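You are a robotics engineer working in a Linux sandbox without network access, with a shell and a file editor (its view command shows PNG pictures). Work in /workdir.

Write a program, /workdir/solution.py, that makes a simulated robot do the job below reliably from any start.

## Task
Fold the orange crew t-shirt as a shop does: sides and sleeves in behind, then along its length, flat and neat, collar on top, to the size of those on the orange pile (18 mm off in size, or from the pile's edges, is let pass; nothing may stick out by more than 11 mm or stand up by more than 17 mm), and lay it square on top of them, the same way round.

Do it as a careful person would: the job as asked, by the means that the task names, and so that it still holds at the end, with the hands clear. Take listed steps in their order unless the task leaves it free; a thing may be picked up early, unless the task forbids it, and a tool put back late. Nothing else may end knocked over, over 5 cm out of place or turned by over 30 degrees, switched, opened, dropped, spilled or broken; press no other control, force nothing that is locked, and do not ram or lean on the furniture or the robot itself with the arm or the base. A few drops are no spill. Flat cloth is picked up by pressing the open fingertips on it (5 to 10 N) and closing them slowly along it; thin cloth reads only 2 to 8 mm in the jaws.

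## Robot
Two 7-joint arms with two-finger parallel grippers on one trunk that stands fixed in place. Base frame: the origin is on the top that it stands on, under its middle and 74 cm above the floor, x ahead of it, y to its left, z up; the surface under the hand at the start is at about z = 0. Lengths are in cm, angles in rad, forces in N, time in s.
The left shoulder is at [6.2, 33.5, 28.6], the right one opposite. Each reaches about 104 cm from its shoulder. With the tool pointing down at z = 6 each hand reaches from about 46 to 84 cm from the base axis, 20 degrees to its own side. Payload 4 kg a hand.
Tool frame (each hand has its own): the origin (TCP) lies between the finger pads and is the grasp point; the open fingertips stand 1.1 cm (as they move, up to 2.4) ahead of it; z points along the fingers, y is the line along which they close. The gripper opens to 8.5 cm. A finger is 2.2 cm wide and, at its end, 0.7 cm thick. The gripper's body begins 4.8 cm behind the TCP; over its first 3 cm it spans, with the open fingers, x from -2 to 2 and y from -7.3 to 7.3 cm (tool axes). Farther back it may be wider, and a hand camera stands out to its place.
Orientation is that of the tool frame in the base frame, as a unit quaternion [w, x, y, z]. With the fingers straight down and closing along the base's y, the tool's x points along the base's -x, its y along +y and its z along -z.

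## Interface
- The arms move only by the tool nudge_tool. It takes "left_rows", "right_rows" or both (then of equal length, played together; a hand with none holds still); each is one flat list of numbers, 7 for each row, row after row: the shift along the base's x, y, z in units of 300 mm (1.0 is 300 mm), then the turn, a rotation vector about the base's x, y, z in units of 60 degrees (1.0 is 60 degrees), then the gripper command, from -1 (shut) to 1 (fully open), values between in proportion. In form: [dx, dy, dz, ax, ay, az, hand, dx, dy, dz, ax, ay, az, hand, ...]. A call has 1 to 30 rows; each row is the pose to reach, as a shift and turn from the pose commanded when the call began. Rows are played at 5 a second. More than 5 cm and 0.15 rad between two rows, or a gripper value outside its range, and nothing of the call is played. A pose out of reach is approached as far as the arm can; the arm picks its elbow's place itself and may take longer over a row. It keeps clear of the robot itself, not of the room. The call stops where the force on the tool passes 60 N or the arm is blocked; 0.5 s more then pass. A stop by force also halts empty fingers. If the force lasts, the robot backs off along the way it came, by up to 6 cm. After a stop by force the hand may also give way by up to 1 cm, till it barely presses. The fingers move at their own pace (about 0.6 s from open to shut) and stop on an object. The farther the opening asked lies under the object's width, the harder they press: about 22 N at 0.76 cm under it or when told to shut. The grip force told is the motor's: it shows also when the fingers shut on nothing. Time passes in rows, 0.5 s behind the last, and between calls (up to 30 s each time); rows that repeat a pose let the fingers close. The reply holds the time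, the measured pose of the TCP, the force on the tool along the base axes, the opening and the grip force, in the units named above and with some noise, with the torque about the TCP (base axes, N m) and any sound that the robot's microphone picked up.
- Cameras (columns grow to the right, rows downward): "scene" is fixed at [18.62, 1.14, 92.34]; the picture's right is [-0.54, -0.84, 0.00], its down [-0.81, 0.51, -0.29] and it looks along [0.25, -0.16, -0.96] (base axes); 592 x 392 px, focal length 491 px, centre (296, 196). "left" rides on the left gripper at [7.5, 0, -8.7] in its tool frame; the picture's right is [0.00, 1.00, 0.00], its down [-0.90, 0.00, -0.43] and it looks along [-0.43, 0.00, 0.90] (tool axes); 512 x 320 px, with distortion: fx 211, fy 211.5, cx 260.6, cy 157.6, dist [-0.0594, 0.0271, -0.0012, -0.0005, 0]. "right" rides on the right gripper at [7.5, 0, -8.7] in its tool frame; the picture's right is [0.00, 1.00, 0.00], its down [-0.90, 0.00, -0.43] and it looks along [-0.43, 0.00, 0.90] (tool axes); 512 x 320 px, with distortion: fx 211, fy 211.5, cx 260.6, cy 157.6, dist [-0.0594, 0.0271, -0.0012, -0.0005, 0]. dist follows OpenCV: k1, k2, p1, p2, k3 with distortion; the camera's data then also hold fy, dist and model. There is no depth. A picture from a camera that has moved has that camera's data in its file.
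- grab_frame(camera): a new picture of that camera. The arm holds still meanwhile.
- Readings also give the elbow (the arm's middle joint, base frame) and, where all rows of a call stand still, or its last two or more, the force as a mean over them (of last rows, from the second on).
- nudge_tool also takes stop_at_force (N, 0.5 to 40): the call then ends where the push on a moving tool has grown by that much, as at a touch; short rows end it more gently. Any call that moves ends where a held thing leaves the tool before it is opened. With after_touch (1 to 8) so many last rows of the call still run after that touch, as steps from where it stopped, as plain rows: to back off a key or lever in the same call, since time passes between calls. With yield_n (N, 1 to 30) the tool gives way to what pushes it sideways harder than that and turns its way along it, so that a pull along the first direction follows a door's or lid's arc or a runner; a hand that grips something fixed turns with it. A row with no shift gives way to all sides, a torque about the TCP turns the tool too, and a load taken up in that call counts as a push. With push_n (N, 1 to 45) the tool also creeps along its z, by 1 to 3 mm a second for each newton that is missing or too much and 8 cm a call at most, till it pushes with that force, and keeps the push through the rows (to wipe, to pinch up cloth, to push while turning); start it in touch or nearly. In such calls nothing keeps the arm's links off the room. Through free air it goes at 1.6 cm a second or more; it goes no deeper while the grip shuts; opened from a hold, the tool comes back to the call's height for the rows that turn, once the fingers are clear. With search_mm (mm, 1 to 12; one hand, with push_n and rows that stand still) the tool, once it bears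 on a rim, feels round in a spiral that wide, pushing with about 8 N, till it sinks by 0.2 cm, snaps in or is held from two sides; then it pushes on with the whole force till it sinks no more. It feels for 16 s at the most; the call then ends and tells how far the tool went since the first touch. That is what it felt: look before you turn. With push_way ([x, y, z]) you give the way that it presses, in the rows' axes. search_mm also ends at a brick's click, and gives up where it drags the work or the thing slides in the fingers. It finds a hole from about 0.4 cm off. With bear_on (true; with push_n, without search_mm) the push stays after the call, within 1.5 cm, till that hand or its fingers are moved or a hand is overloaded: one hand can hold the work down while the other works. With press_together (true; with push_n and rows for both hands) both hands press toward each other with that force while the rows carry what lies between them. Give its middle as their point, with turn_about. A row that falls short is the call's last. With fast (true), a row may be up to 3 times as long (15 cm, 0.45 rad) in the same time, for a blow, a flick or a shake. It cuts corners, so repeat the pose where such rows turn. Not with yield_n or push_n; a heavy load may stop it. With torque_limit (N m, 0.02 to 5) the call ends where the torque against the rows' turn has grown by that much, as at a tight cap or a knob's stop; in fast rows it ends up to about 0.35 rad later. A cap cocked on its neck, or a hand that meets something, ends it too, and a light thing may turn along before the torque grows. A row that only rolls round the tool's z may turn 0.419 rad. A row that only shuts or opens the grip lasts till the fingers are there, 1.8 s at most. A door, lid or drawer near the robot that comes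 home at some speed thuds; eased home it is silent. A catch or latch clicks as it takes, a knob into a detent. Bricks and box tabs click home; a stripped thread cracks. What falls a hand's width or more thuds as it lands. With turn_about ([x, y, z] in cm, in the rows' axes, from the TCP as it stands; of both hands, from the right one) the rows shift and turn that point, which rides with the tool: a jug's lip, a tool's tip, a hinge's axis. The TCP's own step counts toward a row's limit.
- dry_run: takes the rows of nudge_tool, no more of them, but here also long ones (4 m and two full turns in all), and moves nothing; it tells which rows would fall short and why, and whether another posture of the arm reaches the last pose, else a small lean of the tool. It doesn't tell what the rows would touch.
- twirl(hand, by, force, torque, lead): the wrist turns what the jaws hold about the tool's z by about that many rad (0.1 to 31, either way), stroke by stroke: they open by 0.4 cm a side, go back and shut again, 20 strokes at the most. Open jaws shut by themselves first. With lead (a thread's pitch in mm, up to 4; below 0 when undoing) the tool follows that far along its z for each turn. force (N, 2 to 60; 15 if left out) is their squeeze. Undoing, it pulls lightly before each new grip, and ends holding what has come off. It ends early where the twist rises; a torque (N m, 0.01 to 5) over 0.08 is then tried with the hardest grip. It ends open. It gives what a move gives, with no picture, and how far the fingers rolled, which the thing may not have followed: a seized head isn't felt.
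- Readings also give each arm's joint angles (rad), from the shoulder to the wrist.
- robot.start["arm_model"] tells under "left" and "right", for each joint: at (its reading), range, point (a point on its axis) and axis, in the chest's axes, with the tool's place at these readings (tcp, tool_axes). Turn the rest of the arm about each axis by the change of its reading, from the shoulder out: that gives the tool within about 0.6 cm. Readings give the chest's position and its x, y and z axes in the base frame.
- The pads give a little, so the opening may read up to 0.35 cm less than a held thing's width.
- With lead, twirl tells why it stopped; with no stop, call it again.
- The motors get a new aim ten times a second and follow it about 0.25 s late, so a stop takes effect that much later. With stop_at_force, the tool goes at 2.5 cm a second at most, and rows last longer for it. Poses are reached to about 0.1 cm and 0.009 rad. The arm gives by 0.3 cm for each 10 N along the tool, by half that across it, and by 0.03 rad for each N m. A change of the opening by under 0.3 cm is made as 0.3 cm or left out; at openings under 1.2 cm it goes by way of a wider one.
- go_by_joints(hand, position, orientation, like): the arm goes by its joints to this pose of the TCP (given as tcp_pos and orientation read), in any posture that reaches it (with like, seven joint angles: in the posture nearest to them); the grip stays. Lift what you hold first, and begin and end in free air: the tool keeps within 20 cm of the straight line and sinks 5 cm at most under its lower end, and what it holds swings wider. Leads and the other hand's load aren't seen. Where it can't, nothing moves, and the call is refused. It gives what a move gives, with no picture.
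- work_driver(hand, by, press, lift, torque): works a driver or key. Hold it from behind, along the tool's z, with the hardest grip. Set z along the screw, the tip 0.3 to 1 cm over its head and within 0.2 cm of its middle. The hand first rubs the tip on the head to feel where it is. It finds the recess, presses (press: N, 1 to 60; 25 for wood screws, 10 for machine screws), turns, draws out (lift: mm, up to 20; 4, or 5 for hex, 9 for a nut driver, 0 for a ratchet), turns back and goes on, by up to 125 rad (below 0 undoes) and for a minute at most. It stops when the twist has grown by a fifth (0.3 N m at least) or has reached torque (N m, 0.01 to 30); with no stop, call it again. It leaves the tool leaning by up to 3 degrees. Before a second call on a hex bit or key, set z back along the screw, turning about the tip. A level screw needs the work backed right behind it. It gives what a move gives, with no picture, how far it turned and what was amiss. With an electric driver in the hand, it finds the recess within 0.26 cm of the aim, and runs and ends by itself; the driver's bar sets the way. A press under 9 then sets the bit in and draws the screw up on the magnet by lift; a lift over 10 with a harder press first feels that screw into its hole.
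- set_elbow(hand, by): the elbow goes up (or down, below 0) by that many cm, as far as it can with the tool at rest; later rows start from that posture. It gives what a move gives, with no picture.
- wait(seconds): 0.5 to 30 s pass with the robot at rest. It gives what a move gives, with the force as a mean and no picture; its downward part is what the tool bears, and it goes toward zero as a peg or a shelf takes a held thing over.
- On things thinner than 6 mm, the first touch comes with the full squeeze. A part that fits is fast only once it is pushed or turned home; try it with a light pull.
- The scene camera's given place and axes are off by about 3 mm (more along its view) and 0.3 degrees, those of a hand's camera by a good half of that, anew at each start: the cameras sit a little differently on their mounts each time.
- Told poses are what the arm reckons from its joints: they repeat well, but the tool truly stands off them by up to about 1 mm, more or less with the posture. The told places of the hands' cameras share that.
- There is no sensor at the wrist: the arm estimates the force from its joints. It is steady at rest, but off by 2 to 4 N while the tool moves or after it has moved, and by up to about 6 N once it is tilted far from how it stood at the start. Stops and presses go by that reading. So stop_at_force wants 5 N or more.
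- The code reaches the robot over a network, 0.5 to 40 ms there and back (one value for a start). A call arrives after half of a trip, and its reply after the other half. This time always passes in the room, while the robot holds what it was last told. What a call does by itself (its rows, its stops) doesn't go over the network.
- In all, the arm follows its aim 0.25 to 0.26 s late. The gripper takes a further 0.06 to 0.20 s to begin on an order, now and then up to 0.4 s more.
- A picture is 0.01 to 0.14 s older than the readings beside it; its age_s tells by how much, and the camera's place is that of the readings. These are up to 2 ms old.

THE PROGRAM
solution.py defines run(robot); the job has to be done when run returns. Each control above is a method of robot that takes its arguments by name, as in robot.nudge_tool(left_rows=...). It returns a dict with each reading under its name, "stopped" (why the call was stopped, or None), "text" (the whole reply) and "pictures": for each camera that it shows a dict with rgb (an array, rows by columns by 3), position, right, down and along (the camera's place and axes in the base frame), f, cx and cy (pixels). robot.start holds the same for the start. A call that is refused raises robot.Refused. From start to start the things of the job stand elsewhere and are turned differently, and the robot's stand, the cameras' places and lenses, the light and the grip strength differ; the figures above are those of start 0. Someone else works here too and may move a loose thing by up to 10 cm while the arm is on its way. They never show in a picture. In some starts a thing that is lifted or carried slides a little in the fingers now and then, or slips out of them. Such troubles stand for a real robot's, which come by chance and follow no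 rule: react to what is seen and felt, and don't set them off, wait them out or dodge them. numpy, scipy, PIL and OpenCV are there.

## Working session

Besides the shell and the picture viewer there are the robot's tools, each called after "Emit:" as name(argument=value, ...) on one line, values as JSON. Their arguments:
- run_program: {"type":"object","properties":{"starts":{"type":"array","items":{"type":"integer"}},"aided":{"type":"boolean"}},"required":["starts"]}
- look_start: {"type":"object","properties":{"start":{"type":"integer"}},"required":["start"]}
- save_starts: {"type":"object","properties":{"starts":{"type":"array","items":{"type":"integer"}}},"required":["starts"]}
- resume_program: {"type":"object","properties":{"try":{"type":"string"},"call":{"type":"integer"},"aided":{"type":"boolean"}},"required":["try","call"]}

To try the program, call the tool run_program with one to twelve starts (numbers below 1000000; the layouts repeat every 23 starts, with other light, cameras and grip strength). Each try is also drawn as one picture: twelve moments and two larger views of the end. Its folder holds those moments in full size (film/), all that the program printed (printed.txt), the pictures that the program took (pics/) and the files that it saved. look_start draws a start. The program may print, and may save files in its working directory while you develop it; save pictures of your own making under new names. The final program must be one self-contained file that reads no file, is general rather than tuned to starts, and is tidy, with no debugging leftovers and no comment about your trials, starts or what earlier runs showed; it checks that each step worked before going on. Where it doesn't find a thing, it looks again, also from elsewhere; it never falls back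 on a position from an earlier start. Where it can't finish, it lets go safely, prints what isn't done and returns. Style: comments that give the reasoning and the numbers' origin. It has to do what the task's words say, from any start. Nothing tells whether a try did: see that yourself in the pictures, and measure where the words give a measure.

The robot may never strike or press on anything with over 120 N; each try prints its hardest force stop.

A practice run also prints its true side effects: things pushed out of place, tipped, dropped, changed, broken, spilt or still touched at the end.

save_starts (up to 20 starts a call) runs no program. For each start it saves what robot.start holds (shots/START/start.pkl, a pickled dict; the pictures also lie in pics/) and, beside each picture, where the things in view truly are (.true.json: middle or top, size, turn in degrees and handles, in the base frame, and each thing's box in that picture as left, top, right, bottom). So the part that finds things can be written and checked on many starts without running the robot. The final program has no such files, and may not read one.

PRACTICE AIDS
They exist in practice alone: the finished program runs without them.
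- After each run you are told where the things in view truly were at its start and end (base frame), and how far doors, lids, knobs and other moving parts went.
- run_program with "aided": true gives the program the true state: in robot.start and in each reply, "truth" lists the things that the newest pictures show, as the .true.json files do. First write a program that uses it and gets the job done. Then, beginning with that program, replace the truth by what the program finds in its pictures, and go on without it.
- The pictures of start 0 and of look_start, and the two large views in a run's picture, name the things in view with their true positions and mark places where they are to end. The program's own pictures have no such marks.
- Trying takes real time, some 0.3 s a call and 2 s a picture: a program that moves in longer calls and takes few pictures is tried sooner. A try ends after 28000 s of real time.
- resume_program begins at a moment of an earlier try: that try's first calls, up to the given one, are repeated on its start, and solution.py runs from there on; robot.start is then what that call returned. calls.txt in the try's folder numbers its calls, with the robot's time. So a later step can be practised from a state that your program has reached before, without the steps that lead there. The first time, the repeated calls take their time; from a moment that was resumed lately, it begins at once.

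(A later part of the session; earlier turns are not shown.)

```bash
cd /workdir; cat src/f_hands.py
```

```text
# ------------------------------------------------------------ handling cloth

HOVER = 9.0                     # fingertips over the cloth before a pinch


class Hold:
    """A pinch at a point of the cloth's edge, `out` pointing off the cloth.

    Without `across`, one fingertip is set down `bite` inside the edge and stays
    there, while the other sweeps the edge up against it. With it, both are set
    down `bite` inside and close along that direction, raising a small ridge.
    `swings` are turns of the closing line that do as well, `splays` leans that keep
    two hands apart, `support` the height of what the cloth lies on."""

    def __init__(self, point, out, bite=3.0, opening=5.0, across=None, swings=(0,), splays=((0, 0),), support=0.0):
        self.point, self.out, self.across = np.array(point), unit(out), across
        self.bite, self.opening, self.swings, self.splays, self.support = bite, opening, swings, np.array(splays, float), support

    def closing(self, swing):
        return turned(self.out if self.across is None else self.across, swing)

    def spots(self, swing):
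        """The middle between the fingertips when they touch down, and when shut."""
        if self.across is not None:
            return (self.point - self.out * self.bite,) * 2
        shut = self.point - self.closing(swing) * (self.bite - 0.2)
        return shut + self.closing(swing) * (self.opening / 2 - 0.2), shut

    def fingers(self, swing):
        """Where the two fingertips touch down."""
        return self.spots(swing)[0] + np.outer((1, -1), self.closing(swing)) * (self.opening / 2 + 0.4)

    def placed(self, frame):
        """This hold, given in a frame, as it is on the top."""
        return Hold(frame.world(self.point), frame.way(self.out), self.bite, self.opening,
                    None if self.across is None else frame.way(self.across),
                    [swing * frame.handedness() for swing in self.swings], frame.way(self.splays), self.support)


def turn_price(degrees):
    """For turning the line between two hands that hold the shirt."""
    return (degrees / 100) ** 4


def drawn_out(hang, draw):
    """The stops (as in Lay) that draw out a shirt which hangs down by `hang`. Its far end
    stays where it touches if the hands sink no faster than they go on. What a short
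    draw leaves is let down in a fold at the end."""
    top = hang + 4
    low = max(top - draw, 4.5)
    return [(draw * (1 - f), top + (low - top) * f, 24 * f) for f in (0.0, 0.3, 0.65, 1.0)] + [(0.0, 3.3, 30)]


def doubled_under(hang, draw):
    """The stops that lay only the nearest `draw` cm flat; the rest goes under it."""
    return [(draw - 15, hang + 4, 0), (draw, draw, 0), (draw - 4, draw - 2, 0), (0.4 * draw, 0.5 * draw, 14), (0.0, 3.3, 28)]


class Lay:
    """A kind of lay, and its price at every place on the bench.

    In a lay the shirt is lifted by one hold, or two that are `span` apart when taut,
    until it hangs free; then it is drawn down onto the top so that it trails out flat
    behind the hands. It ends in a frame: the origin between the hands, the first axis
    toward the first hold, the second along the cloth.

    `paths` are (stops, price), the stops being (place on the second axis, height,
    degrees by which the fingers trail). judge(frames, stops) prices
    how the shirt would lie."""
    TURNS = np.arange(0, 360, 10)

    def __init__(self, rig, bench, span, paths, judge):
        self.span, self.paths = span, [stops for stops, _ in paths]
        self.offsets = np.array([span / 2, -span / 2] if span else [0.0])
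        xy = bench.grid.xy[::2, ::2].reshape(-1, 2)
        reach = np.sort([rig.reach(h, xy) for h in HANDS], 0)[len(self.offsets) - 1]
        xy = xy[(xy[:, 0] > 0) & (reach < 2) & (bench.room(xy) > 1)]
        place, turn, side = (v.ravel() for v in np.meshgrid(range(len(xy)), self.TURNS, (1, -1) if span else (1,)))
        frames = Frame(xy[place], heading(turn), left_of(heading(turn)) * side[:, None])
        frames = frames[(bench.room(self.hands_at(frames, 0.0)) > 1).all(1)]
        parts = []
        for k, (stops, extra) in enumerate(paths):
            price = extra + self.hazard(bench, frames, stops)
            some = np.argsort(price)[:12000]
            parts.append((some, np.full(len(some), k), price[some] + judge(frames[some], stops)))
        some, self.path, self.own = (np.concatenate(v) for v in zip(*parts))
        self.frames = frames[some]
        self.prices = {hands: self.own + np.concatenate([self.effort(rig, frames[part[0]], hands, stops)
                                                         for part, stops in zip(parts, self.paths)])
                       for hands in itertools.permutations(HANDS, len(self.offsets))}
        least = np.full((2, len(self.TURNS)), 9.0)
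        np.minimum.at(least, self.index(self.frames), np.min(list(self.prices.values()), 0))
        self.least = (least[:, None] + turn_price(wrap(self.TURNS[:, None] - self.TURNS))).min(2) - least.min()

    def index(self, frames):
        return (frames.handedness() < 0).astype(int), np.round(bearing(frames.first) / 10).astype(int) % len(self.TURNS)

    def onward(self, frames):
        """What this kind of lay costs more than at best, for holds that lie along the
        first axis of the frames and are to end in a frame of the same handedness."""
        return self.least[self.index(frames)]

    def blame(self, frame):
        """Raise the price round a frame in which the lay has failed."""
        near = (norm(self.frames.origin - frame.origin) < 10) & (dot(self.frames.second, frame.second) > 0.9)
        self.prices = {hands: price + 1.0 * near for hands, price in self.prices.items()}

    def hands_at(self, frames, place):
        return frames.world(np.c_[self.offsets, place + 0 * self.offsets])

    def hazard(self, bench, frames, stops):
        """A price for what the hanging cloth would brush, and for holding it out over the
        floor, where it would be lost if it slipped; a single hand must not do that."""
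        places = [place for place, _, _ in stops]
        swept = frames.world(list(itertools.product(np.linspace(-0.5, 0.5, 5 if self.span else 2) * max(self.span, 10),
                                                    np.linspace(min(places), max(places), 6))))
        return ((short(np.minimum(bench.fence(swept), bench.clear(swept)).min(1), 6.0) / 5) ** 2
                + 2 * (bench.pile.distance(swept) < 0).mean(1)
                + (short(bench.pile.distance(self.hands_at(frames, 0.0)).min(1), 7.0) / 5) ** 2
                + (short(bench.depth(self.hands_at(frames, places[0])).mean(1), 0.0 if self.span else 12.0) / 8) ** 2)

    def effort(self, rig, frames, hands, stops):
        """A rough price for the arms."""
        price = 0.0
        for (place, z, trail), weight in ((stops[0], 0.5), (stops[2], 0.5), (stops[-1], 1.0)):
            xy = self.hands_at(frames, place)
            for k, h in enumerate(hands):
                if z < 5 and self.span:
                    price = price + rig.reach(h, xy[:, k], -frames.second, 3.0, -trail)
                else:
                    price = price + weight * rig.reach(h, xy[:, k], None, z - 3, limit=min(36 + z, 72))
            if self.span:
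                price = price + weight * rig.tangle({h: xy[:, k] for k, h in enumerate(hands)})
        return price


class Hands:
    """Looking at cloth, pinching it, and laying it down."""

    def __init__(self, robot):
        self.rig = Rig(robot)
        self.bench = Bench(self.rig)

    # Looking

    def pictures_of(self, centre, long_way, height=58.0, apart=12.0):
        """Pictures of a place from both hands, side by side over it; from one, where
        there is no room for both."""
        rig = self.rig
        left = long_way * np.sign(long_way[1] + 1e-6) * apart
        plan = rig.rehearse({h: view_ways(rig.arms[h], centre + side * left, height, long_way)
                             for h, side in zip(HANDS, (1, -1))}, breadth=90)
        if plan is None:
            return [self.picture_of(centre, height, long_way)]
        rig.begin(plan)
        pictures = [rig.picture(h) for h in HANDS]
        self.bench.learn(pictures)
        return pictures

    def picture_of(self, centre, height, long_way=None, offset=None):
        """One hand's picture of a place, from straight above it or `offset` aside."""
        rig = self.rig

        def ways(i):
            found = view_ways(rig.arms[HANDS[i]], centre, height, long_way)
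            if offset is not None:
                found = [(norm((p + r @ CAMERA_PLACE)[:2] - centre - offset) / 15, [(p, r)], None)
                         for _, [(p, r)], _ in found]
            return {HANDS[i]: found}

        i, plan = rig.choose([0.2 * rig.reach(h, centre) for h in HANDS], ways)
        rig.begin(plan)
        picture = rig.picture(HANDS[i])
        self.bench.learn([picture])
        return picture

    # Pinching

    def pinch_ways(self, hand, hold):
        """The ways (as in Rig.trial) in which a hand can take a hold. The tool leans
        only about its closing line, so that both fingertips touch."""
        arm, ways = self.rig.arms[hand], []
        for swing, splay, flip in itertools.product(hold.swings, hold.splays, (1, -1)):
            closing, (spot, _) = hold.closing(swing), hold.spots(swing)
            if hold.support == 0 and self.bench.room(hold.fingers(swing)).min() < 0.7:
                continue
            side = left_of(closing)
            lean = arm.easy_lean(at(spot, hold.support + 2), side * (splay @ side), side, 36 - norm(splay) / 2)
            r = tool_down(closing * flip, lean)
            p = tips_at(at(spot, hold.support), r, hold.opening)
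            ways.append(((abs(swing) + norm(lean)) / 150, [(p + UP * HOVER, r), (p, r)], (swing, flip, tuple(splay))))
        return ways

    def carry_pose(self, hand, p, closing, wish=(0.0, 0.0), way=None, limit=60):
        """The tool at p, leaning as little off `wish` as the arm's reach allows."""
        arm = self.rig.arms[hand]
        lean = arm.easy_lean(p, np.array(wish)) if way is None else arm.easy_lean(
            p, arm.easy_lean(p, np.array(wish), way, limit), None, 24)
        return p, tool_down(closing, lean)

    def carry_ways(self, hand, hold, stops, way=None, pinches=None):
        """The ways to take a hold and carry it through stops: (place, turn, lean)."""
        return [(price, poses + [self.carry_pose(hand, p, turned(hold.closing(swing) * flip, turn),
                                                 turned(splay, turn) + lean, way) for p, turn, lean in stops],
                 (swing, flip, splay)) for price, poses, (swing, flip, splay) in pinches or self.pinch_ways(hand, hold)]

    def check_edge(self, hand, hold, leeway):
        """See from close above that the edge is still where it was, and aim at it anew."""
        picture = self.rig.picture(hand)
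        steps = np.arange(-4.5, 4.6, 0.15)
        xy = hold.point + steps[:, None, None] * hold.out + np.linspace(-0.6, 0.6, 5)[:, None] * left_of(hold.out)
        seen, red = picture.sample(np.concatenate([xy, np.full((*xy.shape[:2], 1), 0.6)], -1), picture.redness)
        seen = seen.all(1)
        if seen[np.abs(steps) < 1.5].all():
            cloth = np.median(red, 1) - self.bench.wood_colour(picture)[0] > CLOTH_RED / 2
            edges = steps[:-1][cloth[:-1] & ~cloth[1:] & seen[:-1] & seen[1:]] + 0.075
            if len(edges) == 0 or np.abs(edges).min() > leeway:
                raise Trouble("the cloth is no longer where it was seen")
            hold.point = hold.point + hold.out * edges[np.abs(edges).argmin()]

    def pinch(self, plan, leeway=3.0):
        """Take a plan's holds; those on an edge may have moved by `leeway`."""
        rig, holds = self.rig, plan.holds
        rig.begin(plan)
        for h, hold in holds.items():
            if hold.bite:
                self.check_edge(h, hold, leeway)
        down = {h: tips_at(at(hold.spots(plan.notes[h][0])[0], hold.support), rig.aim[h][1], hold.opening)
                for h, hold in holds.items()}
        rig.move({h: (down[h] + UP * 4, None, holds[h].opening) for h in holds} | {"rows": 3},
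                 {h: (down[h] + UP * 1.2,) for h in holds}, {h: (down[h] + UP * 0.15,) for h in holds} | {"rows": 2})
        # The arm gives by 0.4 cm for 10 N: where it stands now is the cloth's level, and
        # 0.25 cm under that presses with 6 N. The tips grow longer as they close.
        rig.move({h: (tips_at(at(hold.spots(plan.notes[h][0])[1], hold.support + rig.pose(h)[0][2] - down[h][2] - 0.3),
                              rig.aim[h][1], 0.0), None, 0.0) for h, hold in holds.items()} | {"rows": 5})
        self.check_grip(holds)

    def check_grip(self, hands):
        if any(self.rig.opening(h) < 0.12 for h in hands):      # cloth reads 0.2 cm or more
            raise Trouble("the fingers hold no cloth")

    def stretch(self, span):
        """Draw the hands apart until the cloth between them is taut, as is expected
        at about `span`: beyond that its pull grows by 1 to 2 N for each cm."""
        rig, slack = self.rig, np.inf
        way = unit(rig.aim["left"][0] - rig.aim["right"][0])
        while (apart := norm(rig.aim["left"][0] - rig.aim["right"][0])) < span + 7:
            step = 0.6 if apart > span - 4 else 1.2
            rig.move({h: (rig.aim[h][0] + way * side * step,) for h, side in zip(HANDS, (1, -1))})
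            pull = (rig.force("right") - rig.force("left")) @ way / 2
            slack = min(slack, pull, 1.0)
            if pull > max(slack, -1.0) + 2.5:
                break
        self.check_grip(HANDS)
        return norm(rig.aim["left"][0] - rig.aim["right"][0])

    def let_go(self, legs):
        """Open a little while drawing off along the first leg, which leaves the cloth
        lying flat; open fully on the way up."""
        rig = self.rig
        first, *rest = legs
        rig.withdraw({h: (rig.aim[h][0] + (p - rig.aim[h][0]) * 0.25, None, 4.0) for h, (p, r) in first.items()} | {"rows": 3},
                     first, *({h: (*pose, OPEN) for h, pose in leg.items()} for leg in rest))

    # Choosing places

    def home(self):
        """The roomiest place that both hands reach."""
        xy = self.bench.grid.xy[60:110, 60:140].reshape(-1, 2)
        price = short(self.bench.room(xy), 25) / 10 + sum(self.rig.reach(h, xy) for h in HANDS)
        return xy[(price + np.abs(xy[:, 1]) / 50).argmin()]

    def pinch_price(self, frames, *holds):
        """A rough price for taking holds (one or two) that are given in frames."""
        rig, prices, spots = self.rig, [], [frames.world(hold.spots(0)[1]) for hold in holds]
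        for hands in itertools.permutations(HANDS, len(holds)):
            price = rig.tangle(dict(zip(hands, spots))) if len(holds) == 2 else 0.0
            for h, hold, spot in zip(hands, holds, spots):
                price = price + np.min([rig.reach(h, spot, frames.way(left_of(hold.closing(swing)))) + abs(swing) / 150
                                        for swing in hold.swings], 0)
            prices.append(price)
        # Cloth seldom lies just as planned, so 3 cm of room are asked round the fingers.
        return np.min(prices, 0) + sum((short(self.bench.room(frames.world(hold.fingers(0))).min(-1), 3.0) / 2.5) ** 2
                                       for hold in holds)

    # Laying

    def plan_lay(self, holds, kind, extra=0.0):
        """The hands, the frame and the plan for a lay; `extra` is added to its frames' prices."""
        rig, frames, span, count = self.rig, kind.frames, kind.span, len(kind.own)
        start = np.array([hold.point for hold in holds])
        middle = start.mean(0)
        turn = wrap(bearing(frames.first) - bearing(start[0] - start[-1])) if span else np.zeros(count)
        # On the way to the first stop the cloth hangs under the hands and must pass the columns.
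        there = frames.origin + frames.second * np.array([stops[0][0] for stops in kind.paths])[kind.path, None]
        extra = extra + turn_price(turn)
        for f in (0.25, 0.5, 0.75):
            line = heading(bearing(start[0] - start[-1]) + f * turn)[:, None] * np.linspace(-0.5, 0.5, 5)[:, None] * span
            extra = extra + short(self.bench.fence((middle + (there - middle) * f)[:, None] + line).min(1), 6.0) / 6
        options, totals, traits = [], [], []
        for hands, price in kind.prices.items():
            pinches = {h: self.pinch_ways(h, hold) for h, hold in zip(hands, holds)}
            pinches = {h: list({way[2]: way for _, way, _, _ in rig.trial(h, ways)}.values()) for h, ways in pinches.items()}
            plan = rig.rehearse(pinches)
            if plan:
                options.append((hands, pinches))
                totals.append(price + extra + plan.cost / 2)
                traits.append(np.c_[frames.origin / 7, frames.first * 3, frames.second, np.full(count, len(options))])
        if not options:
            raise Trouble("the arms do not reach the holds")

        def build(index):
            (hands, pinches), i = options[index // count], index % count
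            frame, built = frames[i], {}
            (b, z, _), *rest = kind.paths[kind.path[i]]
            # The fingers trail at the end, so that what they hold lies down forward.
            rest += [(-4, rest[-1][1] + 1.5, rest[-1][2]), (-4, 14, rest[-1][2] / 2)]
            for h, hold, a in zip(hands, holds, kind.offsets):
                # Until it is stretched the cloth keeps the slack that it had.
                near = np.sign(a) * (norm(hold.spots(0)[1] - middle) - 0.7)
                between = (middle + frame.world((0, b))) / 2 + turned(unit(hold.point - middle), turn[i] / 2) * abs(near)
                stops = [(at(hold.spots(0)[1], 10), 0, 0), (at(between, 0.7 * z), turn[i] / 2, 0), (at(frame.world((near, b)), z), turn[i], 0)]
                stops += [(at(frame.world((a, place)), height), turn[i], frame.second * trail) for place, height, trail in rest]
                if not span:        # a single hand turns along with its arm
                    out = rig.arms[h].outward
                    stops = [(p, wrap(bearing(out(p)) - bearing(out(hold.point))), 0) for p, _, _ in stops]
                built[h] = self.carry_ways(h, hold, stops, frame.second if span else None, pinches[h])
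            return built

        index, plan = rig.choose(np.concatenate(totals), build, np.concatenate(traits))
        frame = frames[index % count]
        self.note("lay", options[index // count][0], frame.origin, round(bearing(frame.first)), round(bearing(-frame.second)), kind.paths[kind.path[index % count]][0][0], round(plan.cost, 2), np.concatenate(totals)[index], kind.own[index % count], plan)
        plan.holds, plan.frame, plan.kind = dict(zip(options[index // count][0], holds)), frame, kind
        return plan

    def lay(self, plan):
        """Lift the shirt by a plan's holds and lay it."""
        rig, span = self.rig, plan.kind.span
        self.pinch(plan)
        try:
            rig.move(plan.leg(2), plan.leg(3), plan.leg(4))
            self.check_grip(plan.holds)
            wider = at(plan.frame.first) * (self.stretch(span) - 1.2 - span) / 2 if span else 0.0
            legs = [{h: (plan.poses[h][k][0] + wider * sign, plan.poses[h][k][1]) for h, sign in zip(plan.holds, (1, -1))}
                    for k in range(5, len(plan))]
            rig.move(*legs[:-2])
            self.check_grip(plan.holds)
            self.let_go(legs[-2:])
        except Trouble:
            plan.kind.blame(plan.frame)
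            raise

    def plan_carry(self, holds, paths, way=None):
        """The plan for carrying holds through their stops."""
        orders = list(itertools.permutations(HANDS, len(holds)))
        i, plan = self.rig.choose([0.0, 0.0], lambda i: {
            h: self.carry_ways(h, hold, stops, way) for h, hold, stops in zip(orders[i], holds, paths)})
        plan.holds = dict(zip(orders[i], holds))
        return plan

    # Sliding

    def slide_room(self, xy):
        """The least room round an outline that is slid; it may hang 3 cm over the top's edge."""
        bench = self.bench
        return np.min([bench.clear(xy), bench.pile.distance(xy) - 1, bench.depth(xy) + 4], 0).min(-1)

    def slide_price(self, starts, goals, pivot, outline):
        """A price for straight slides between frames, and for what the outline would meet."""
        shift, turn = goals.world(pivot) - starts.world(pivot), wrap(bearing(goals.first) - bearing(starts.first))
        rooms = np.array([self.slide_room(starts.moved(pivot, shift * f, turn * f).world(outline)) for f in np.linspace(0, 1, 7)])
        return norm(shift) / 150 + turn_price(1.3 * turn) + short(rooms, np.minimum(rooms[[0, -1]].min(0), 1.0)).sum(0) / 2

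    def plan_slide(self, now, spots, outline, goals, prices):
        """The plan for pressing the open fingertips on spots of a folded shirt and sliding
        it over the top into one of some frames. Spots and outline are in its frame."""
        rig, pivot = self.rig, np.mean(spots, 0)
        shift, turn = goals.world(pivot) - now.world(pivot), wrap(bearing(goals.first) - bearing(now.first))
        price = prices + self.slide_price(now, goals, pivot, outline)
        orders, totals = list(itertools.permutations(HANDS, len(spots))), []
        for hands in orders:
            totals.append(price.copy())
            for frames in (now, goals):
                places = {h: frames.world(spot) for h, spot in zip(hands, spots)}
                totals[-1] += sum(rig.reach(h, xy, limit=30.0) for h, xy in places.items()) / 2
                totals[-1] += rig.tangle(places) / 2 if len(spots) == 2 else 0.0

        def build(index):
            built, i = {}, index % len(price)
            for h, spot in zip(orders[index // len(price)], spots):
                built[h] = []
                for way in [(0, 1), (0, -1), (1, 0), (-1, 0)]:
                    poses = []
                    for f in (0.0, 0.5, 1.0):
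                        frame = now.moved(pivot, shift[i] * f, turn[i] * f)
                        p, closing = at(frame.world(spot)), frame.way(way)
                        r = tool_down(closing, rig.arms[h].easy_lean(p + UP * 2, way=left_of(closing), limit=36))
                        poses.append((tips_at(p, r, OPEN), r))
                    lifted = [(p + UP * HOVER, r) for p, r in poses]
                    built[h].append((0.2 * abs(way[0]), lifted[:1] + poses + lifted[-1:], None))
            return built

        traits = np.concatenate([np.c_[shift / 7, turn / 15, np.full(len(turn), k)] for k in range(2)])
        index, plan = rig.choose(np.concatenate(totals), build, traits)
        plan.frame = goals[index % len(price)]
        self.note("slide", orders[index // len(price)], shift[index % len(price)], turn[index % len(price)], plan.cost, prices[index % len(price)], plan)
        return plan

    def slide(self, plan):
        rig = self.rig
        rig.begin(plan)
        heights = self.press(plan.leg(1), 3.0, 5.0)
        rig.withdraw(*({h: (p + UP * heights[h], r) for h, (p, r) in plan.leg(k).items()} | {"step": 1.3} for k in (2, 3)), plan.leg(4))

    def press(self, poses, clear, force):
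        """Lower the fingertips from `clear` over poses until they press with a force.
        Returns how far over the poses they have stayed."""
        rig, heights, unloaded = self.rig, dict.fromkeys(poses, clear), None
        while True:
            rig.withdraw({h: (p + UP * heights[h], r) for h, (p, r) in poses.items()})
            unloaded = unloaded or {h: rig.force(h)[2] for h in poses}
            going = [h for h in poses if rig.force(h)[2] - unloaded[h] < force and heights[h] > -0.2]
            if not going:
                return heights
            for h in going:
                heights[h] -= 0.6 if heights[h] > 1.6 else 0.25

    def make_safe(self):
        """After a step went wrong: put down on the top what is still held, open the
        hands and raise them."""
        rig = self.rig
        rig.aim = {h: rig.pose(h) for h in HANDS}
        for h in HANDS:
            if rig.grip[h] < OPEN and rig.opening(h) < 0.12:
                rig.play({h: (rig.aim[h][0] + UP * 2, None, OPEN), "rows": 3})
        holding = [h for h in HANDS if rig.opening(h) < 3.0]
        if holding:
            middle = np.mean([rig.aim[h][0] for h in holding], 0)
            if middle[2] > 12:
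                shift = self.home() - middle[:2]
                for z in (middle[2], 9.0):
                    rig.play({h: self.carry_pose(h, at(rig.aim[h][0][:2] + shift, z), rig.aim[h][1][:2, 1]) for h in holding})
                    shift = np.zeros(2)
        for h in HANDS:
            p = rig.aim[h][0]
            if rig.opening(h) < OPEN - 0.5:
                rig.play({h: (p + UP * 0.5, None, OPEN), "rows": 4})
            if p[2] < 15:
                rig.play({h: self.carry_pose(h, at(p, 16), rig.aim[h][1][:2, 1])})

    def note(self, *words):
        pass
```

```bash
cd /workdir; cat src/g_job.py
```

```text
# ------------------------------------------------------------------- the job

SWINGS = (0, 35, -35)           # a corner can be pinched from several sides

# Where the hands hold for the lay by the shirt's side, in the shirt's frame.
SIDE_HANDS = np.array([SLEEVE_TOP - (2.6, 1.1), HEM + (2, -2)])

# The side folds. The first is along the line that the hands hold; its bend takes up
# cloth, so that line lies a little farther out than the edge that it makes.
FOLD = HALF_WIDTH + 0.4
SHOULDER = np.array([np.interp(FOLD, (NECK[1], SEAM[1]), (NECK[0], SEAM[0])), FOLD])
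FOLD_HANDS = np.array([(SHOULDER[0] - 2.2, HALF_WIDTH - 1.4), (1.8, HALF_WIDTH - 1.4)])
TURN_BACK = 21.7                # the fingertips' height at the turn that makes the second

# The last fold: where the hands hold, and the prices of its leads (see tuck_stops).
TUCK_GRIP = 6.7
LEADS = {18: 0.0, 11: 0.6, 4: 1.3}

SCOOP = 11
GRIP_U = -0.3
PULL_TRAILS = (25, 12, 0, -12, -24)
TAIL, BERTH = 18.0, 28.0        # see plan_pull; the berth leaves room for a finger by the pile


def side_folds(begin):
    """The stops (as in Lay) that fold both sides in. Held by the first fold's line, the
    shirt hangs with that side dropped behind it. Its far side is drawn onto the top,
    front down; then the hands turn back and lay the body over it, front up."""
    z, b = TURN_BACK + fingertip(0.0), TURN_BACK - 1
    return [(begin, 42, 0), (b - 10, z + 1.6, 0), (b, z, 0), (b - 4, z - 1.4, 0), (0.4 * b, 0.55 * z, 10), (0.0, 3.6, 20)]


def tuck_stops(lead):
    """The hands' way in the last fold, as (toward the hem, height, trail). Lifted by its middle
    line just until the hem comes free, and carried on, the shirt lies down with the hem's half
    under the collar's. Lifted higher, the sleeves would swing out. They stay in best where the
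    hands go some way, the lead, as they rise; but that takes room."""
    return [(0, 6, 0), (lead / 2, 15, 0), (lead, 22, 0), (lead + 10, 17, 0), (lead + 21, 7, 0),
            (lead + 24, 4.2, 15), (lead + 28, 5.7, 15), (lead + 28, 14, 0)]


def fold_holds():
    """Holds on the first fold's line, at the shoulder and the hem, in the shirt's frame."""
    return [Hold(point, out, 1.8, 4.0, (0, 1), (0, 20, -20))
            for point, out in ((SHOULDER - (0.4, 0), (1, 0)), ((0.0, FOLD), (-1, 0)))]


def ridge_hold(point, support=0.0):
    """A hold anywhere within the cloth."""
    return Hold(point, (1, 0), 0.0, 7.0, (1, 0), (0, 45, 90, 135), support=support)


def mirrored(frames):
    return Frame(frames.origin, frames.first, -frames.second)


class Job(Hands):
    """The steps from the heap to the pile."""

    def __init__(self, robot):
        super().__init__(robot)
        self.last, self.left_at = None, []      # the last lay, if it went well, and where it let go
        self.lanes = self.by_side = 0           # lays of these kinds in a row
        self.misses = []                        # holds with which a lay failed
        self.slides = self.tucks = 0
        self.placed = None                      # the packet's rim, once it has been drawn onto the pile
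        self.bite = 4.0                         # of the pinch that draws the packet onto the pile

    # The bench and the pile

    def survey(self):
        """Map the bench and find the pile. Returns where the shirt seems to be."""
        rig, bench = self.rig, self.bench
        spheres = {h: rig.spheres(h)[0] for h in HANDS}
        pictures = [Picture(data, camera, spheres) for camera, data in rig.robot.start["pictures"].items()]
        bench.find_edge(pictures)
        bench.learn(pictures)
        rig.raise_elbows()
        # The middle of the strip that both hands work on, then to its left and right.
        middle = np.array([40.0, 0.0])
        middle -= bench.normal * short(bench.depth(middle), 22)
        for shift in (15, 45, -20):
            place = middle + bench.along * min(shift, rig.walls[1][1] - middle @ bench.along - 25)
            new = self.pictures_of(place, bench.along, 58, 20)
            bench.find_edge(new)
            pictures += new
            view = TopView(pictures, bench, np.array([35.0, 15.0]), np.array([75.0, 105.0]), 3.0, cell=0.5)
            if self.measure_pile(find_slab(view)[0].centre):
                view = TopView(pictures, bench, np.array([35.0, 15.0]), np.array([75.0, 105.0]), 1.5, bench.pile.box(1.5), 0.5)
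                try:
                    return Cloth(view, bench).centre
                except Trouble:
                    return middle
        raise Trouble("the pile was not found")

    def measure_pile(self, near):
        """Look at the pile from close above; at first also from aside, for its height."""
        bench = self.bench
        top = 4.0 if bench.pile is None else bench.pile.top
        for _ in range(2):
            above = self.picture_of(near, 42)
            slab, likeness = find_slab(TopView([above], bench, near, 32, top - 1), near, 15)
            if likeness > 0.7 and norm(slab.centre - near) < 6:
                break
            near = slab.centre
        if likeness < 0.7:
            return False
        if bench.pile is None:
            aside = self.picture_of(slab.centre, 42, offset=-16 * self.rig.arms[above.camera].outward(slab.centre))
            height, agreement = print_height([above, aside], slab)
            top = height + 0.6 if agreement > 0.8 else top      # the print lies in a slight hollow
        # A folded shirt is widest about 1.7 cm under its top.
        view = TopView([above], bench, slab.centre, 22, top - 1.7)
        slab = fit_slab(view, find_slab(view, slab.centre, 4)[0])
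        self.rig.block = bench.pile = Slab(slab.centre, slab.along, slab.size + (0.5, 0), top)     # its ends are rounded
        self.note("pile", slab.centre, bearing(slab.along), slab.size, top, likeness)
        return True

    def see_shirt(self, centre, long_way=None, height=58.0, name=""):
        """Find the whole shirt, looking first at `centre`; None if it is nowhere on the top."""
        bench = self.bench
        long_way = bench.along if long_way is None else long_way
        pictures, cloth = [], None
        elsewhere = iter((35, -35, 70, -70))
        while len(pictures) < 12:
            pictures += self.pictures_of(centre, long_way, height)
            under = TopView(pictures[-2:], bench, bench.pile.centre, 16, bench.pile.top - 1.7, cell=0.5)
            u, v = np.moveaxis(bench.pile.local(under.grid.xy), -1, 0)
            plain = (bench.pile.distance(under.grid.xy) < -2.5) & ((u < -3) | (np.abs(v) > 7))
            if (plain & under.known & ~under.cloth).sum() * under.grid.cell ** 2 > 15:
                self.measure_pile(bench.pile.centre)        # bare top shows there: it was moved
            try:
                cloth = Cloth(TopView(pictures, bench, centre, 55, 0.5, bench.pile.box(1.5)), bench)
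            except Trouble:
                centre = centre + bench.along * next(elsewhere, 0)
                continue
            if (cloth.unseen < 4 and norm(cloth.centre - centre) < 20) or len(pictures) >= 6:
                break
            if len(pictures) >= 4:
                pictures.append(self.rig.picture("scene"))
            centre, long_way = cloth.centre, turned(long_way, 0 if len(pictures) < 4 else 60)
        if cloth:
            self.show(cloth, name)
        return cloth

    def show(self, *what):
        pass

    # Where to work

    def tuck_room(self, strips, lead):
        """A price for the room that the last fold takes. The collar may hang a little over
        the top's edge before it, and the fold itself afterwards."""
        bench, uv = self.bench, along_rim(STRIP - (STRIP[:, :1] == 0) * [lead + 2, 0], 4.0)
        xy = strips.world(uv)
        depth = bench.depth(xy) + np.interp(uv[:, 0], (-lead - 2, 8 - lead, 35, LENGTH), (2, 0, 0, 5))
        return (LEADS[lead] + (short(np.minimum(bench.clear(xy), bench.pile.distance(xy)).min(-1), 3.0) / 2.5) ** 2
                + (short(depth.min(-1), 4.0) / 4) ** 2 + short(bench.fence(xy).min(-1), 0.0) / 10)

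    def find_stations(self):
        """Try the last fold on the model at many places; keep those where it can be done."""
        rig, middle = self.rig, np.array([LENGTH / 2, 0.0])
        xy = self.bench.grid.xy[::2, ::2].reshape(-1, 2)
        xy = xy[(np.maximum(*(rig.reach(h, xy) for h in HANDS)) < 3) & (self.bench.room(xy) > HALF_WIDTH)]
        place, turn = (v.ravel() for v in np.meshgrid(range(len(xy)), Lay.TURNS))
        strips = facing(xy[place] - middle[0] * heading(turn), turn)
        efforts = []
        for hands, lead in itertools.product((HANDS, HANDS[::-1]), LEADS):
            efforts.append(self.tuck_room(strips, lead))
            for ahead, z, way in ((0, 2, strips.second), (lead, 22, None), (lead + 26, 4, None)):
                places = {h: strips.world(middle + (-ahead, v)) for h, v in zip(hands, (TUCK_GRIP, -TUCK_GRIP))}
                # So close together, the hands have room only well ahead of the columns.
                efforts[-1] += rig.tangle(places) / 4 + sum(
                    rig.reach(h, spot, way, z) + (short(spot[:, 0], 30.0) / 10) ** 2 for h, spot in places.items()) / 2
        order, traits, found = np.min(efforts, 0), np.c_[xy[place] / 8, strips.first * 3.5], {}
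        for _ in range(120):
            i = order.argmin()
            order += 0.5 * (norm(traits - traits[i]) < 1)
            order[i] = np.inf
            if plan := self.plan_tuck(strips[i]):
                found[i] = plan.cost
        if not found:
            raise Trouble("there is no room for the last fold")
        self.stations = strips[list(found)]
        self.station_prices = list(found.values()) + norm(self.stations.world((-6, 0)) - self.bench.pile.centre) / 120
        self.note("stations", len(found), np.sort(self.station_prices)[::8])

    def station_price(self, strips):
        """The price of the last fold for shirts in these frames, with a slide before it."""
        middle = np.array([LENGTH / 2, 0.0])
        shift = norm(strips.world(middle)[:, None] - self.stations.world(middle))
        turn = np.abs(wrap(bearing(strips.first)[:, None] - bearing(self.stations.first)))
        slide = np.minimum(shift / 8 + turn / 30, 0.5) + shift / 60 + turn_price(1.5 * turn)
        return (self.station_prices / 2 + slide).min(1)

    def plan_lays(self):
        """Price the four kinds of lay, the last first: each must leave the shirt where
        the hands can go on with it."""
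        rig, bench, home = self.rig, self.bench, self.home()
        self.find_stations()

        def lying(xy):
            return bench.cramp(xy) + (norm(xy.mean(-2) - home) / 45) ** 2

        def folded(frames, _):
            strips = shirt_in(frames, *FOLD_HANDS)
            rim = strips.world(along_rim(STRIP, 8.0))
            return lying(rim) / 2 + (short(bench.room(rim).min(1), 3.5) / 3) ** 2 + self.station_price(strips)

        def opened(frames, stops):
            shirt, far = shirt_in(frames, *SIDE_HANDS), stops[1][0]
            return (lying(frames.world(spread_over(np.array([(22, -1), (27, far), (-21, far), (-21, -1)]))))
                    + self.pinch_price(shirt, *fold_holds()) + self.fold.onward(mirrored(shirt)) / 2
                    + (short(bench.room(shirt.world([SLEEVE_TOP, HEM])).min(1), 3.5) / 2) ** 2)

        def halved(frames, stops):
            half, far = DIAGONAL / 2 - 1, min(33, stops[0][0] - 2)
            pairs = [(Hold((0, far - 2), (0, 1), swings=SWINGS), Hold((side * half, 1), (side, 0), swings=SWINGS)) for side in (1, -1)]
            return (lying(frames.world(spread_over(np.array([(half, 0), (14, far), (-14, far), (-half, 0)]))))
                    + sum(np.minimum(self.pinch_price(frames, *pair), 5.0) for pair in pairs) / 2)

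        def long(frames, stops):
            far = min(55, stops[0][0] - 2)
            ends = (Hold((0, far), (0, 1), swings=SWINGS), Hold((0, -1), (0, -1), swings=SWINGS))
            onward = [self.diagonal.onward(Frame(frames.origin, frames.second * a, frames.first * b)) for a in (1, -1) for b in (1, -1)]
            return (lying(frames.world(spread_over(np.array([(0, 0), (9, 15), (9, far - 10), (0, far), (-9, far - 10), (-9, 15)]))))
                    + self.pinch_price(frames, *ends) + np.min(onward, 0))

        def draws(path, hang, *options):
            return [(path(hang, draw), price) for draw, price in options]

        self.fold = Lay(rig, bench, norm(np.subtract(*FOLD_HANDS)), ((side_folds(-6), 0), (side_folds(-1), 0.3)), folded)
        self.side = Lay(rig, bench, norm(np.subtract(*SIDE_HANDS)), draws(doubled_under, 43, (33, 0), (28, 0.2), (25, 0.8)), opened)
        self.diagonal = Lay(rig, bench, DIAGONAL - 5, draws(drawn_out, 34, (40, 0), (34, 0.3), (29, 0.8), (24, 1.6)), halved)
        self.lane = Lay(rig, bench, 0, draws(drawn_out, 57, (64, 0), (57, 0.4), (50, 1.2)), long)

    # Spreading the shirt and folding its sides

    def edge_hold(self, cloth, k, bite=3.0):
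        return Hold(cloth.rim[k], cloth.out[k], bite, bite + 2, swings=SWINGS)

    def corner(self, cloth, merit):
        """The rim's point with the most merit, sharp corners preferred. A little chance
        keeps a pinch that has failed from being tried again just so."""
        merit = merit - 12 * cloth.share - 3 * short(self.bench.room(cloth.rim + cloth.out * 2), 1.5) - 30 * ~cloth.true_edge
        merit -= short(1.5, np.minimum(*(self.rig.reach(h, cloth.rim) for h in HANDS))) * 5
        return (merit - sum(8.0 * (norm(cloth.rim - miss) < 4) for miss in self.misses[-3:])).argmax()

    def plan_fold(self, cloth, shirt):
        """The lay that folds both sides in, if the shirt's +v side lies flat enough."""
        fits = [cloth.fit_shoulder(shirt), cloth.fit_corner(shirt)]
        holds = [hold.placed(frame) for hold, (frame, _) in zip(fold_holds(), fits)]
        gap, span = max(gap for _, gap in fits), norm(holds[0].point - holds[1].point)
        self.note("ready", round(fits[0][1], 2), round(fits[1][1], 2), round(span, 1))
        if gap > 0.7 or span < 40:
            raise Trouble("the shirt's side is not flat")
        plan = self.plan_lay(holds, self.fold, np.where(self.fold.frames.handedness() == shirt.handedness(), np.inf, 0.0))
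        plan.cost += 2 * gap
        return plan

    def plan_side(self, cloth, ends, price):
        """Hung by two points of one side, the shirt falls open. The face that is up now
        stays up where the cloth ends on the same side of the holds."""
        holds = [self.edge_hold(cloth, k) for k in ends]
        same = self.side.frames.handedness() == np.sign(left_of(holds[0].point - holds[1].point) @ (cloth.centre - holds[1].point))
        plan = self.plan_lay(holds, self.side, np.where(same == (cloth.print_area > 8), 0.0, 20.0 if self.by_side else 4.0))
        plan.cost += 3 * price
        return plan

    def next_lay(self, cloth):
        """The plan that takes a shirt which is not yet folded farthest on."""
        plan = cloth.shirt and cheapest(attempt(self.plan_fold, cloth, shirt) for shirt in (cloth.shirt, mirrored(cloth.shirt)))
        self.note("flanks", np.array([flank[0] for flank in cloth.flanks()[:2]] + [9, 9]))
        # Three lays by its side that have not opened it: it is tangled, so begin anew.
        if not plan and self.by_side < 3:
            flanks = cloth.flanks()[:2]
            flanks = [flank for flank in flanks if flank[0] < min(3.2 if self.last is self.diagonal else 2.2, flanks[0][0] + 0.5)]
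            # Held by the sleeve's very tip, the chest may pleat; that is the second choice.
            plan = (cheapest(attempt(self.plan_side, cloth, (top, hem), price) for price, (_, top, hem) in flanks)
                    or cheapest(attempt(self.plan_side, cloth, (tip, hem), price) for price, (tip, _, hem) in flanks))
            if not plan and self.last is self.side:
                plan = attempt(self.plan_side, cloth, [cloth.nearest(xy) for xy in self.left_at], 0.0)
        # Hung by one point, the shirt's lowest point is a corner; laid out long, that is its
        # far end. Hung by that one, the far end is the opposite corner, 53 to 58 cm away.
        far = self.corner(cloth, norm(cloth.rim - self.left_at[0]) if self.last is self.lane else 0.3 * norm(cloth.rim - cloth.centre))
        near = self.corner(cloth, norm(cloth.rim - cloth.rim[far]))
        self.note("length", norm(cloth.rim[far] - cloth.rim[near]))
        if not plan and self.last is self.lane and norm(cloth.rim[far] - cloth.rim[near]) > 55 - 5 * (self.lanes - 1):
            plan = attempt(self.plan_lay, [self.edge_hold(cloth, k) for k in (far, near)], self.diagonal)
        for k in (far, near, *cloth.corners):
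            plan = plan or attempt(self.plan_lay, [self.edge_hold(cloth, k, 3.0 if self.last is self.lane else 4.0)], self.lane)
        middle = cloth.view.grid.xy.reshape(-1, 2)[np.minimum(cloth.depth, self.bench.room(cloth.view.grid.xy) - 4).argmax()]
        return plan or self.plan_lay([ridge_hold(middle)], self.lane)

    def do_lay(self, plan):
        """Returns where to look for the shirt afterwards: its middle and its long way."""
        kind, frame = plan.kind, plan.frame
        missed, self.last = len(self.misses), None
        self.misses += [hold.point for hold in plan.holds.values()]
        self.lay(plan)
        del self.misses[missed:]
        # The corners lie down 2 cm outside the places where the hands let go.
        self.last, self.left_at = kind, frame.world(np.c_[kind.offsets * 1.1, -2 + 0 * kind.offsets])
        self.slides, self.lanes = 0, self.lanes + 1 if kind is self.lane else 0
        self.by_side = self.by_side + 1 if kind is self.side else 0
        if kind is self.lane:
            return frame.world((0, 27)), frame.second
        return frame.world((0, 10 if kind is self.fold else 15)), frame.first

    # Folding along the length

    def plan_tuck(self, strip, length=LENGTH):
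        """The plan for the last fold, or None. The hands lean apart to pass each other."""
        middle, best = length / 2 + 0.4, None       # so that the collar ends on the hem, not beyond it
        holds = [Hold((middle, side * TUCK_GRIP), (1, 0), 0.0, 7.0, (1, 0), splays=[(0, -lean * side) for lean in (-8, 4, 16, 26)])
                 for side in (1, -1)]
        for lead in sorted(LEADS, key=lambda lead: self.tuck_room(strip, lead)):
            room = self.tuck_room(strip, lead)
            if room + 0.5 > (best.cost if best else 9.0):
                break
            paths = [[(at(strip.world(hold.point - (ahead, 0)), z), 0, strip.first * trail) for ahead, z, trail in tuck_stops(lead)]
                     for hold in holds]
            plan = attempt(self.plan_carry, [hold.placed(strip) for hold in holds], paths)
            if plan:
                plan.cost += room + sum((1 + poses[k][1][2, 2]) for poses in plan.poses.values() for k in (4, 7))
                plan.frame, plan.kind = Frame(strip.world((middle - lead - 12, 0)), -strip.first, -strip.second), lead
                best = cheapest([best, plan])
        return best

    def as_strip(self, cloth):
        """The frame and length of a shirt whose sides are folded in well, else None.
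        A flap that is too narrow, as where the print is off the middle, would fall open."""
        if cloth.shirt is None:
            return None
        strip, length, sides = cloth.strip()
        widths, off = sides[:, 1] - sides[:, 0], strip.local(cloth.shirt.world([(LENGTH - 7, 0), (LENGTH / 2, 0)]))[:, 1]
        self.note("strip", round(length, 1), widths[::5], off, sides.mean(1)[::10])
        wanted = self.bench.pile.size[1] - 1.0
        if (abs(length - LENGTH) < 2.2 and np.abs(off).max() < 2.0 and abs(np.median(widths) - wanted) < 1.5
                and widths.max() < wanted + 2.2 and widths[:38].min() > wanted - 2.5):
            return strip, length
        return None

    def fold_length(self, strip, length):
        """Fold along the length, or first slide the shirt to where that can be done. Returns
        where to look next, or None if neither is possible."""
        tuck, slide = self.plan_tuck(strip, length), None
        self.note("stay", tuck and tuck.cost, self.station_prices.min())
        if self.slides < 4 and (not tuck or tuck.cost > self.station_prices.min() + 0.7 + self.slides / 2):
            if self.slides:         # it has been slid here, so this place is worse than it seemed
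                self.station_prices += (norm(self.stations.world(STRIP) - strip.world(STRIP)).max(1) < 8) * 0.7
            slide = attempt(self.plan_slide, strip, np.array([(37, 0), (11, 0)]), along_rim(STRIP, 8.0), self.stations, self.station_prices)
        plan = cheapest([tuck, slide])
        if plan is None:
            return None
        self.last = None
        if plan is slide:
            self.slides += 1
            self.slide(plan)
            return plan.frame.world((LENGTH / 2, 0)), plan.frame.first
        self.note("tuck", list(plan.holds), strip.origin, round(bearing(strip.first)), plan.kind, plan.cost, plan)
        self.slides, self.tucks = 0, self.tucks + 1
        self.pinch(plan)
        self.rig.move(*(plan.leg(k) for k in range(2, len(plan) - 2)))
        self.check_grip(plan.holds)
        self.let_go([plan.leg(-2), plan.leg(-1)])
        return plan.frame.origin, plan.frame.first
```

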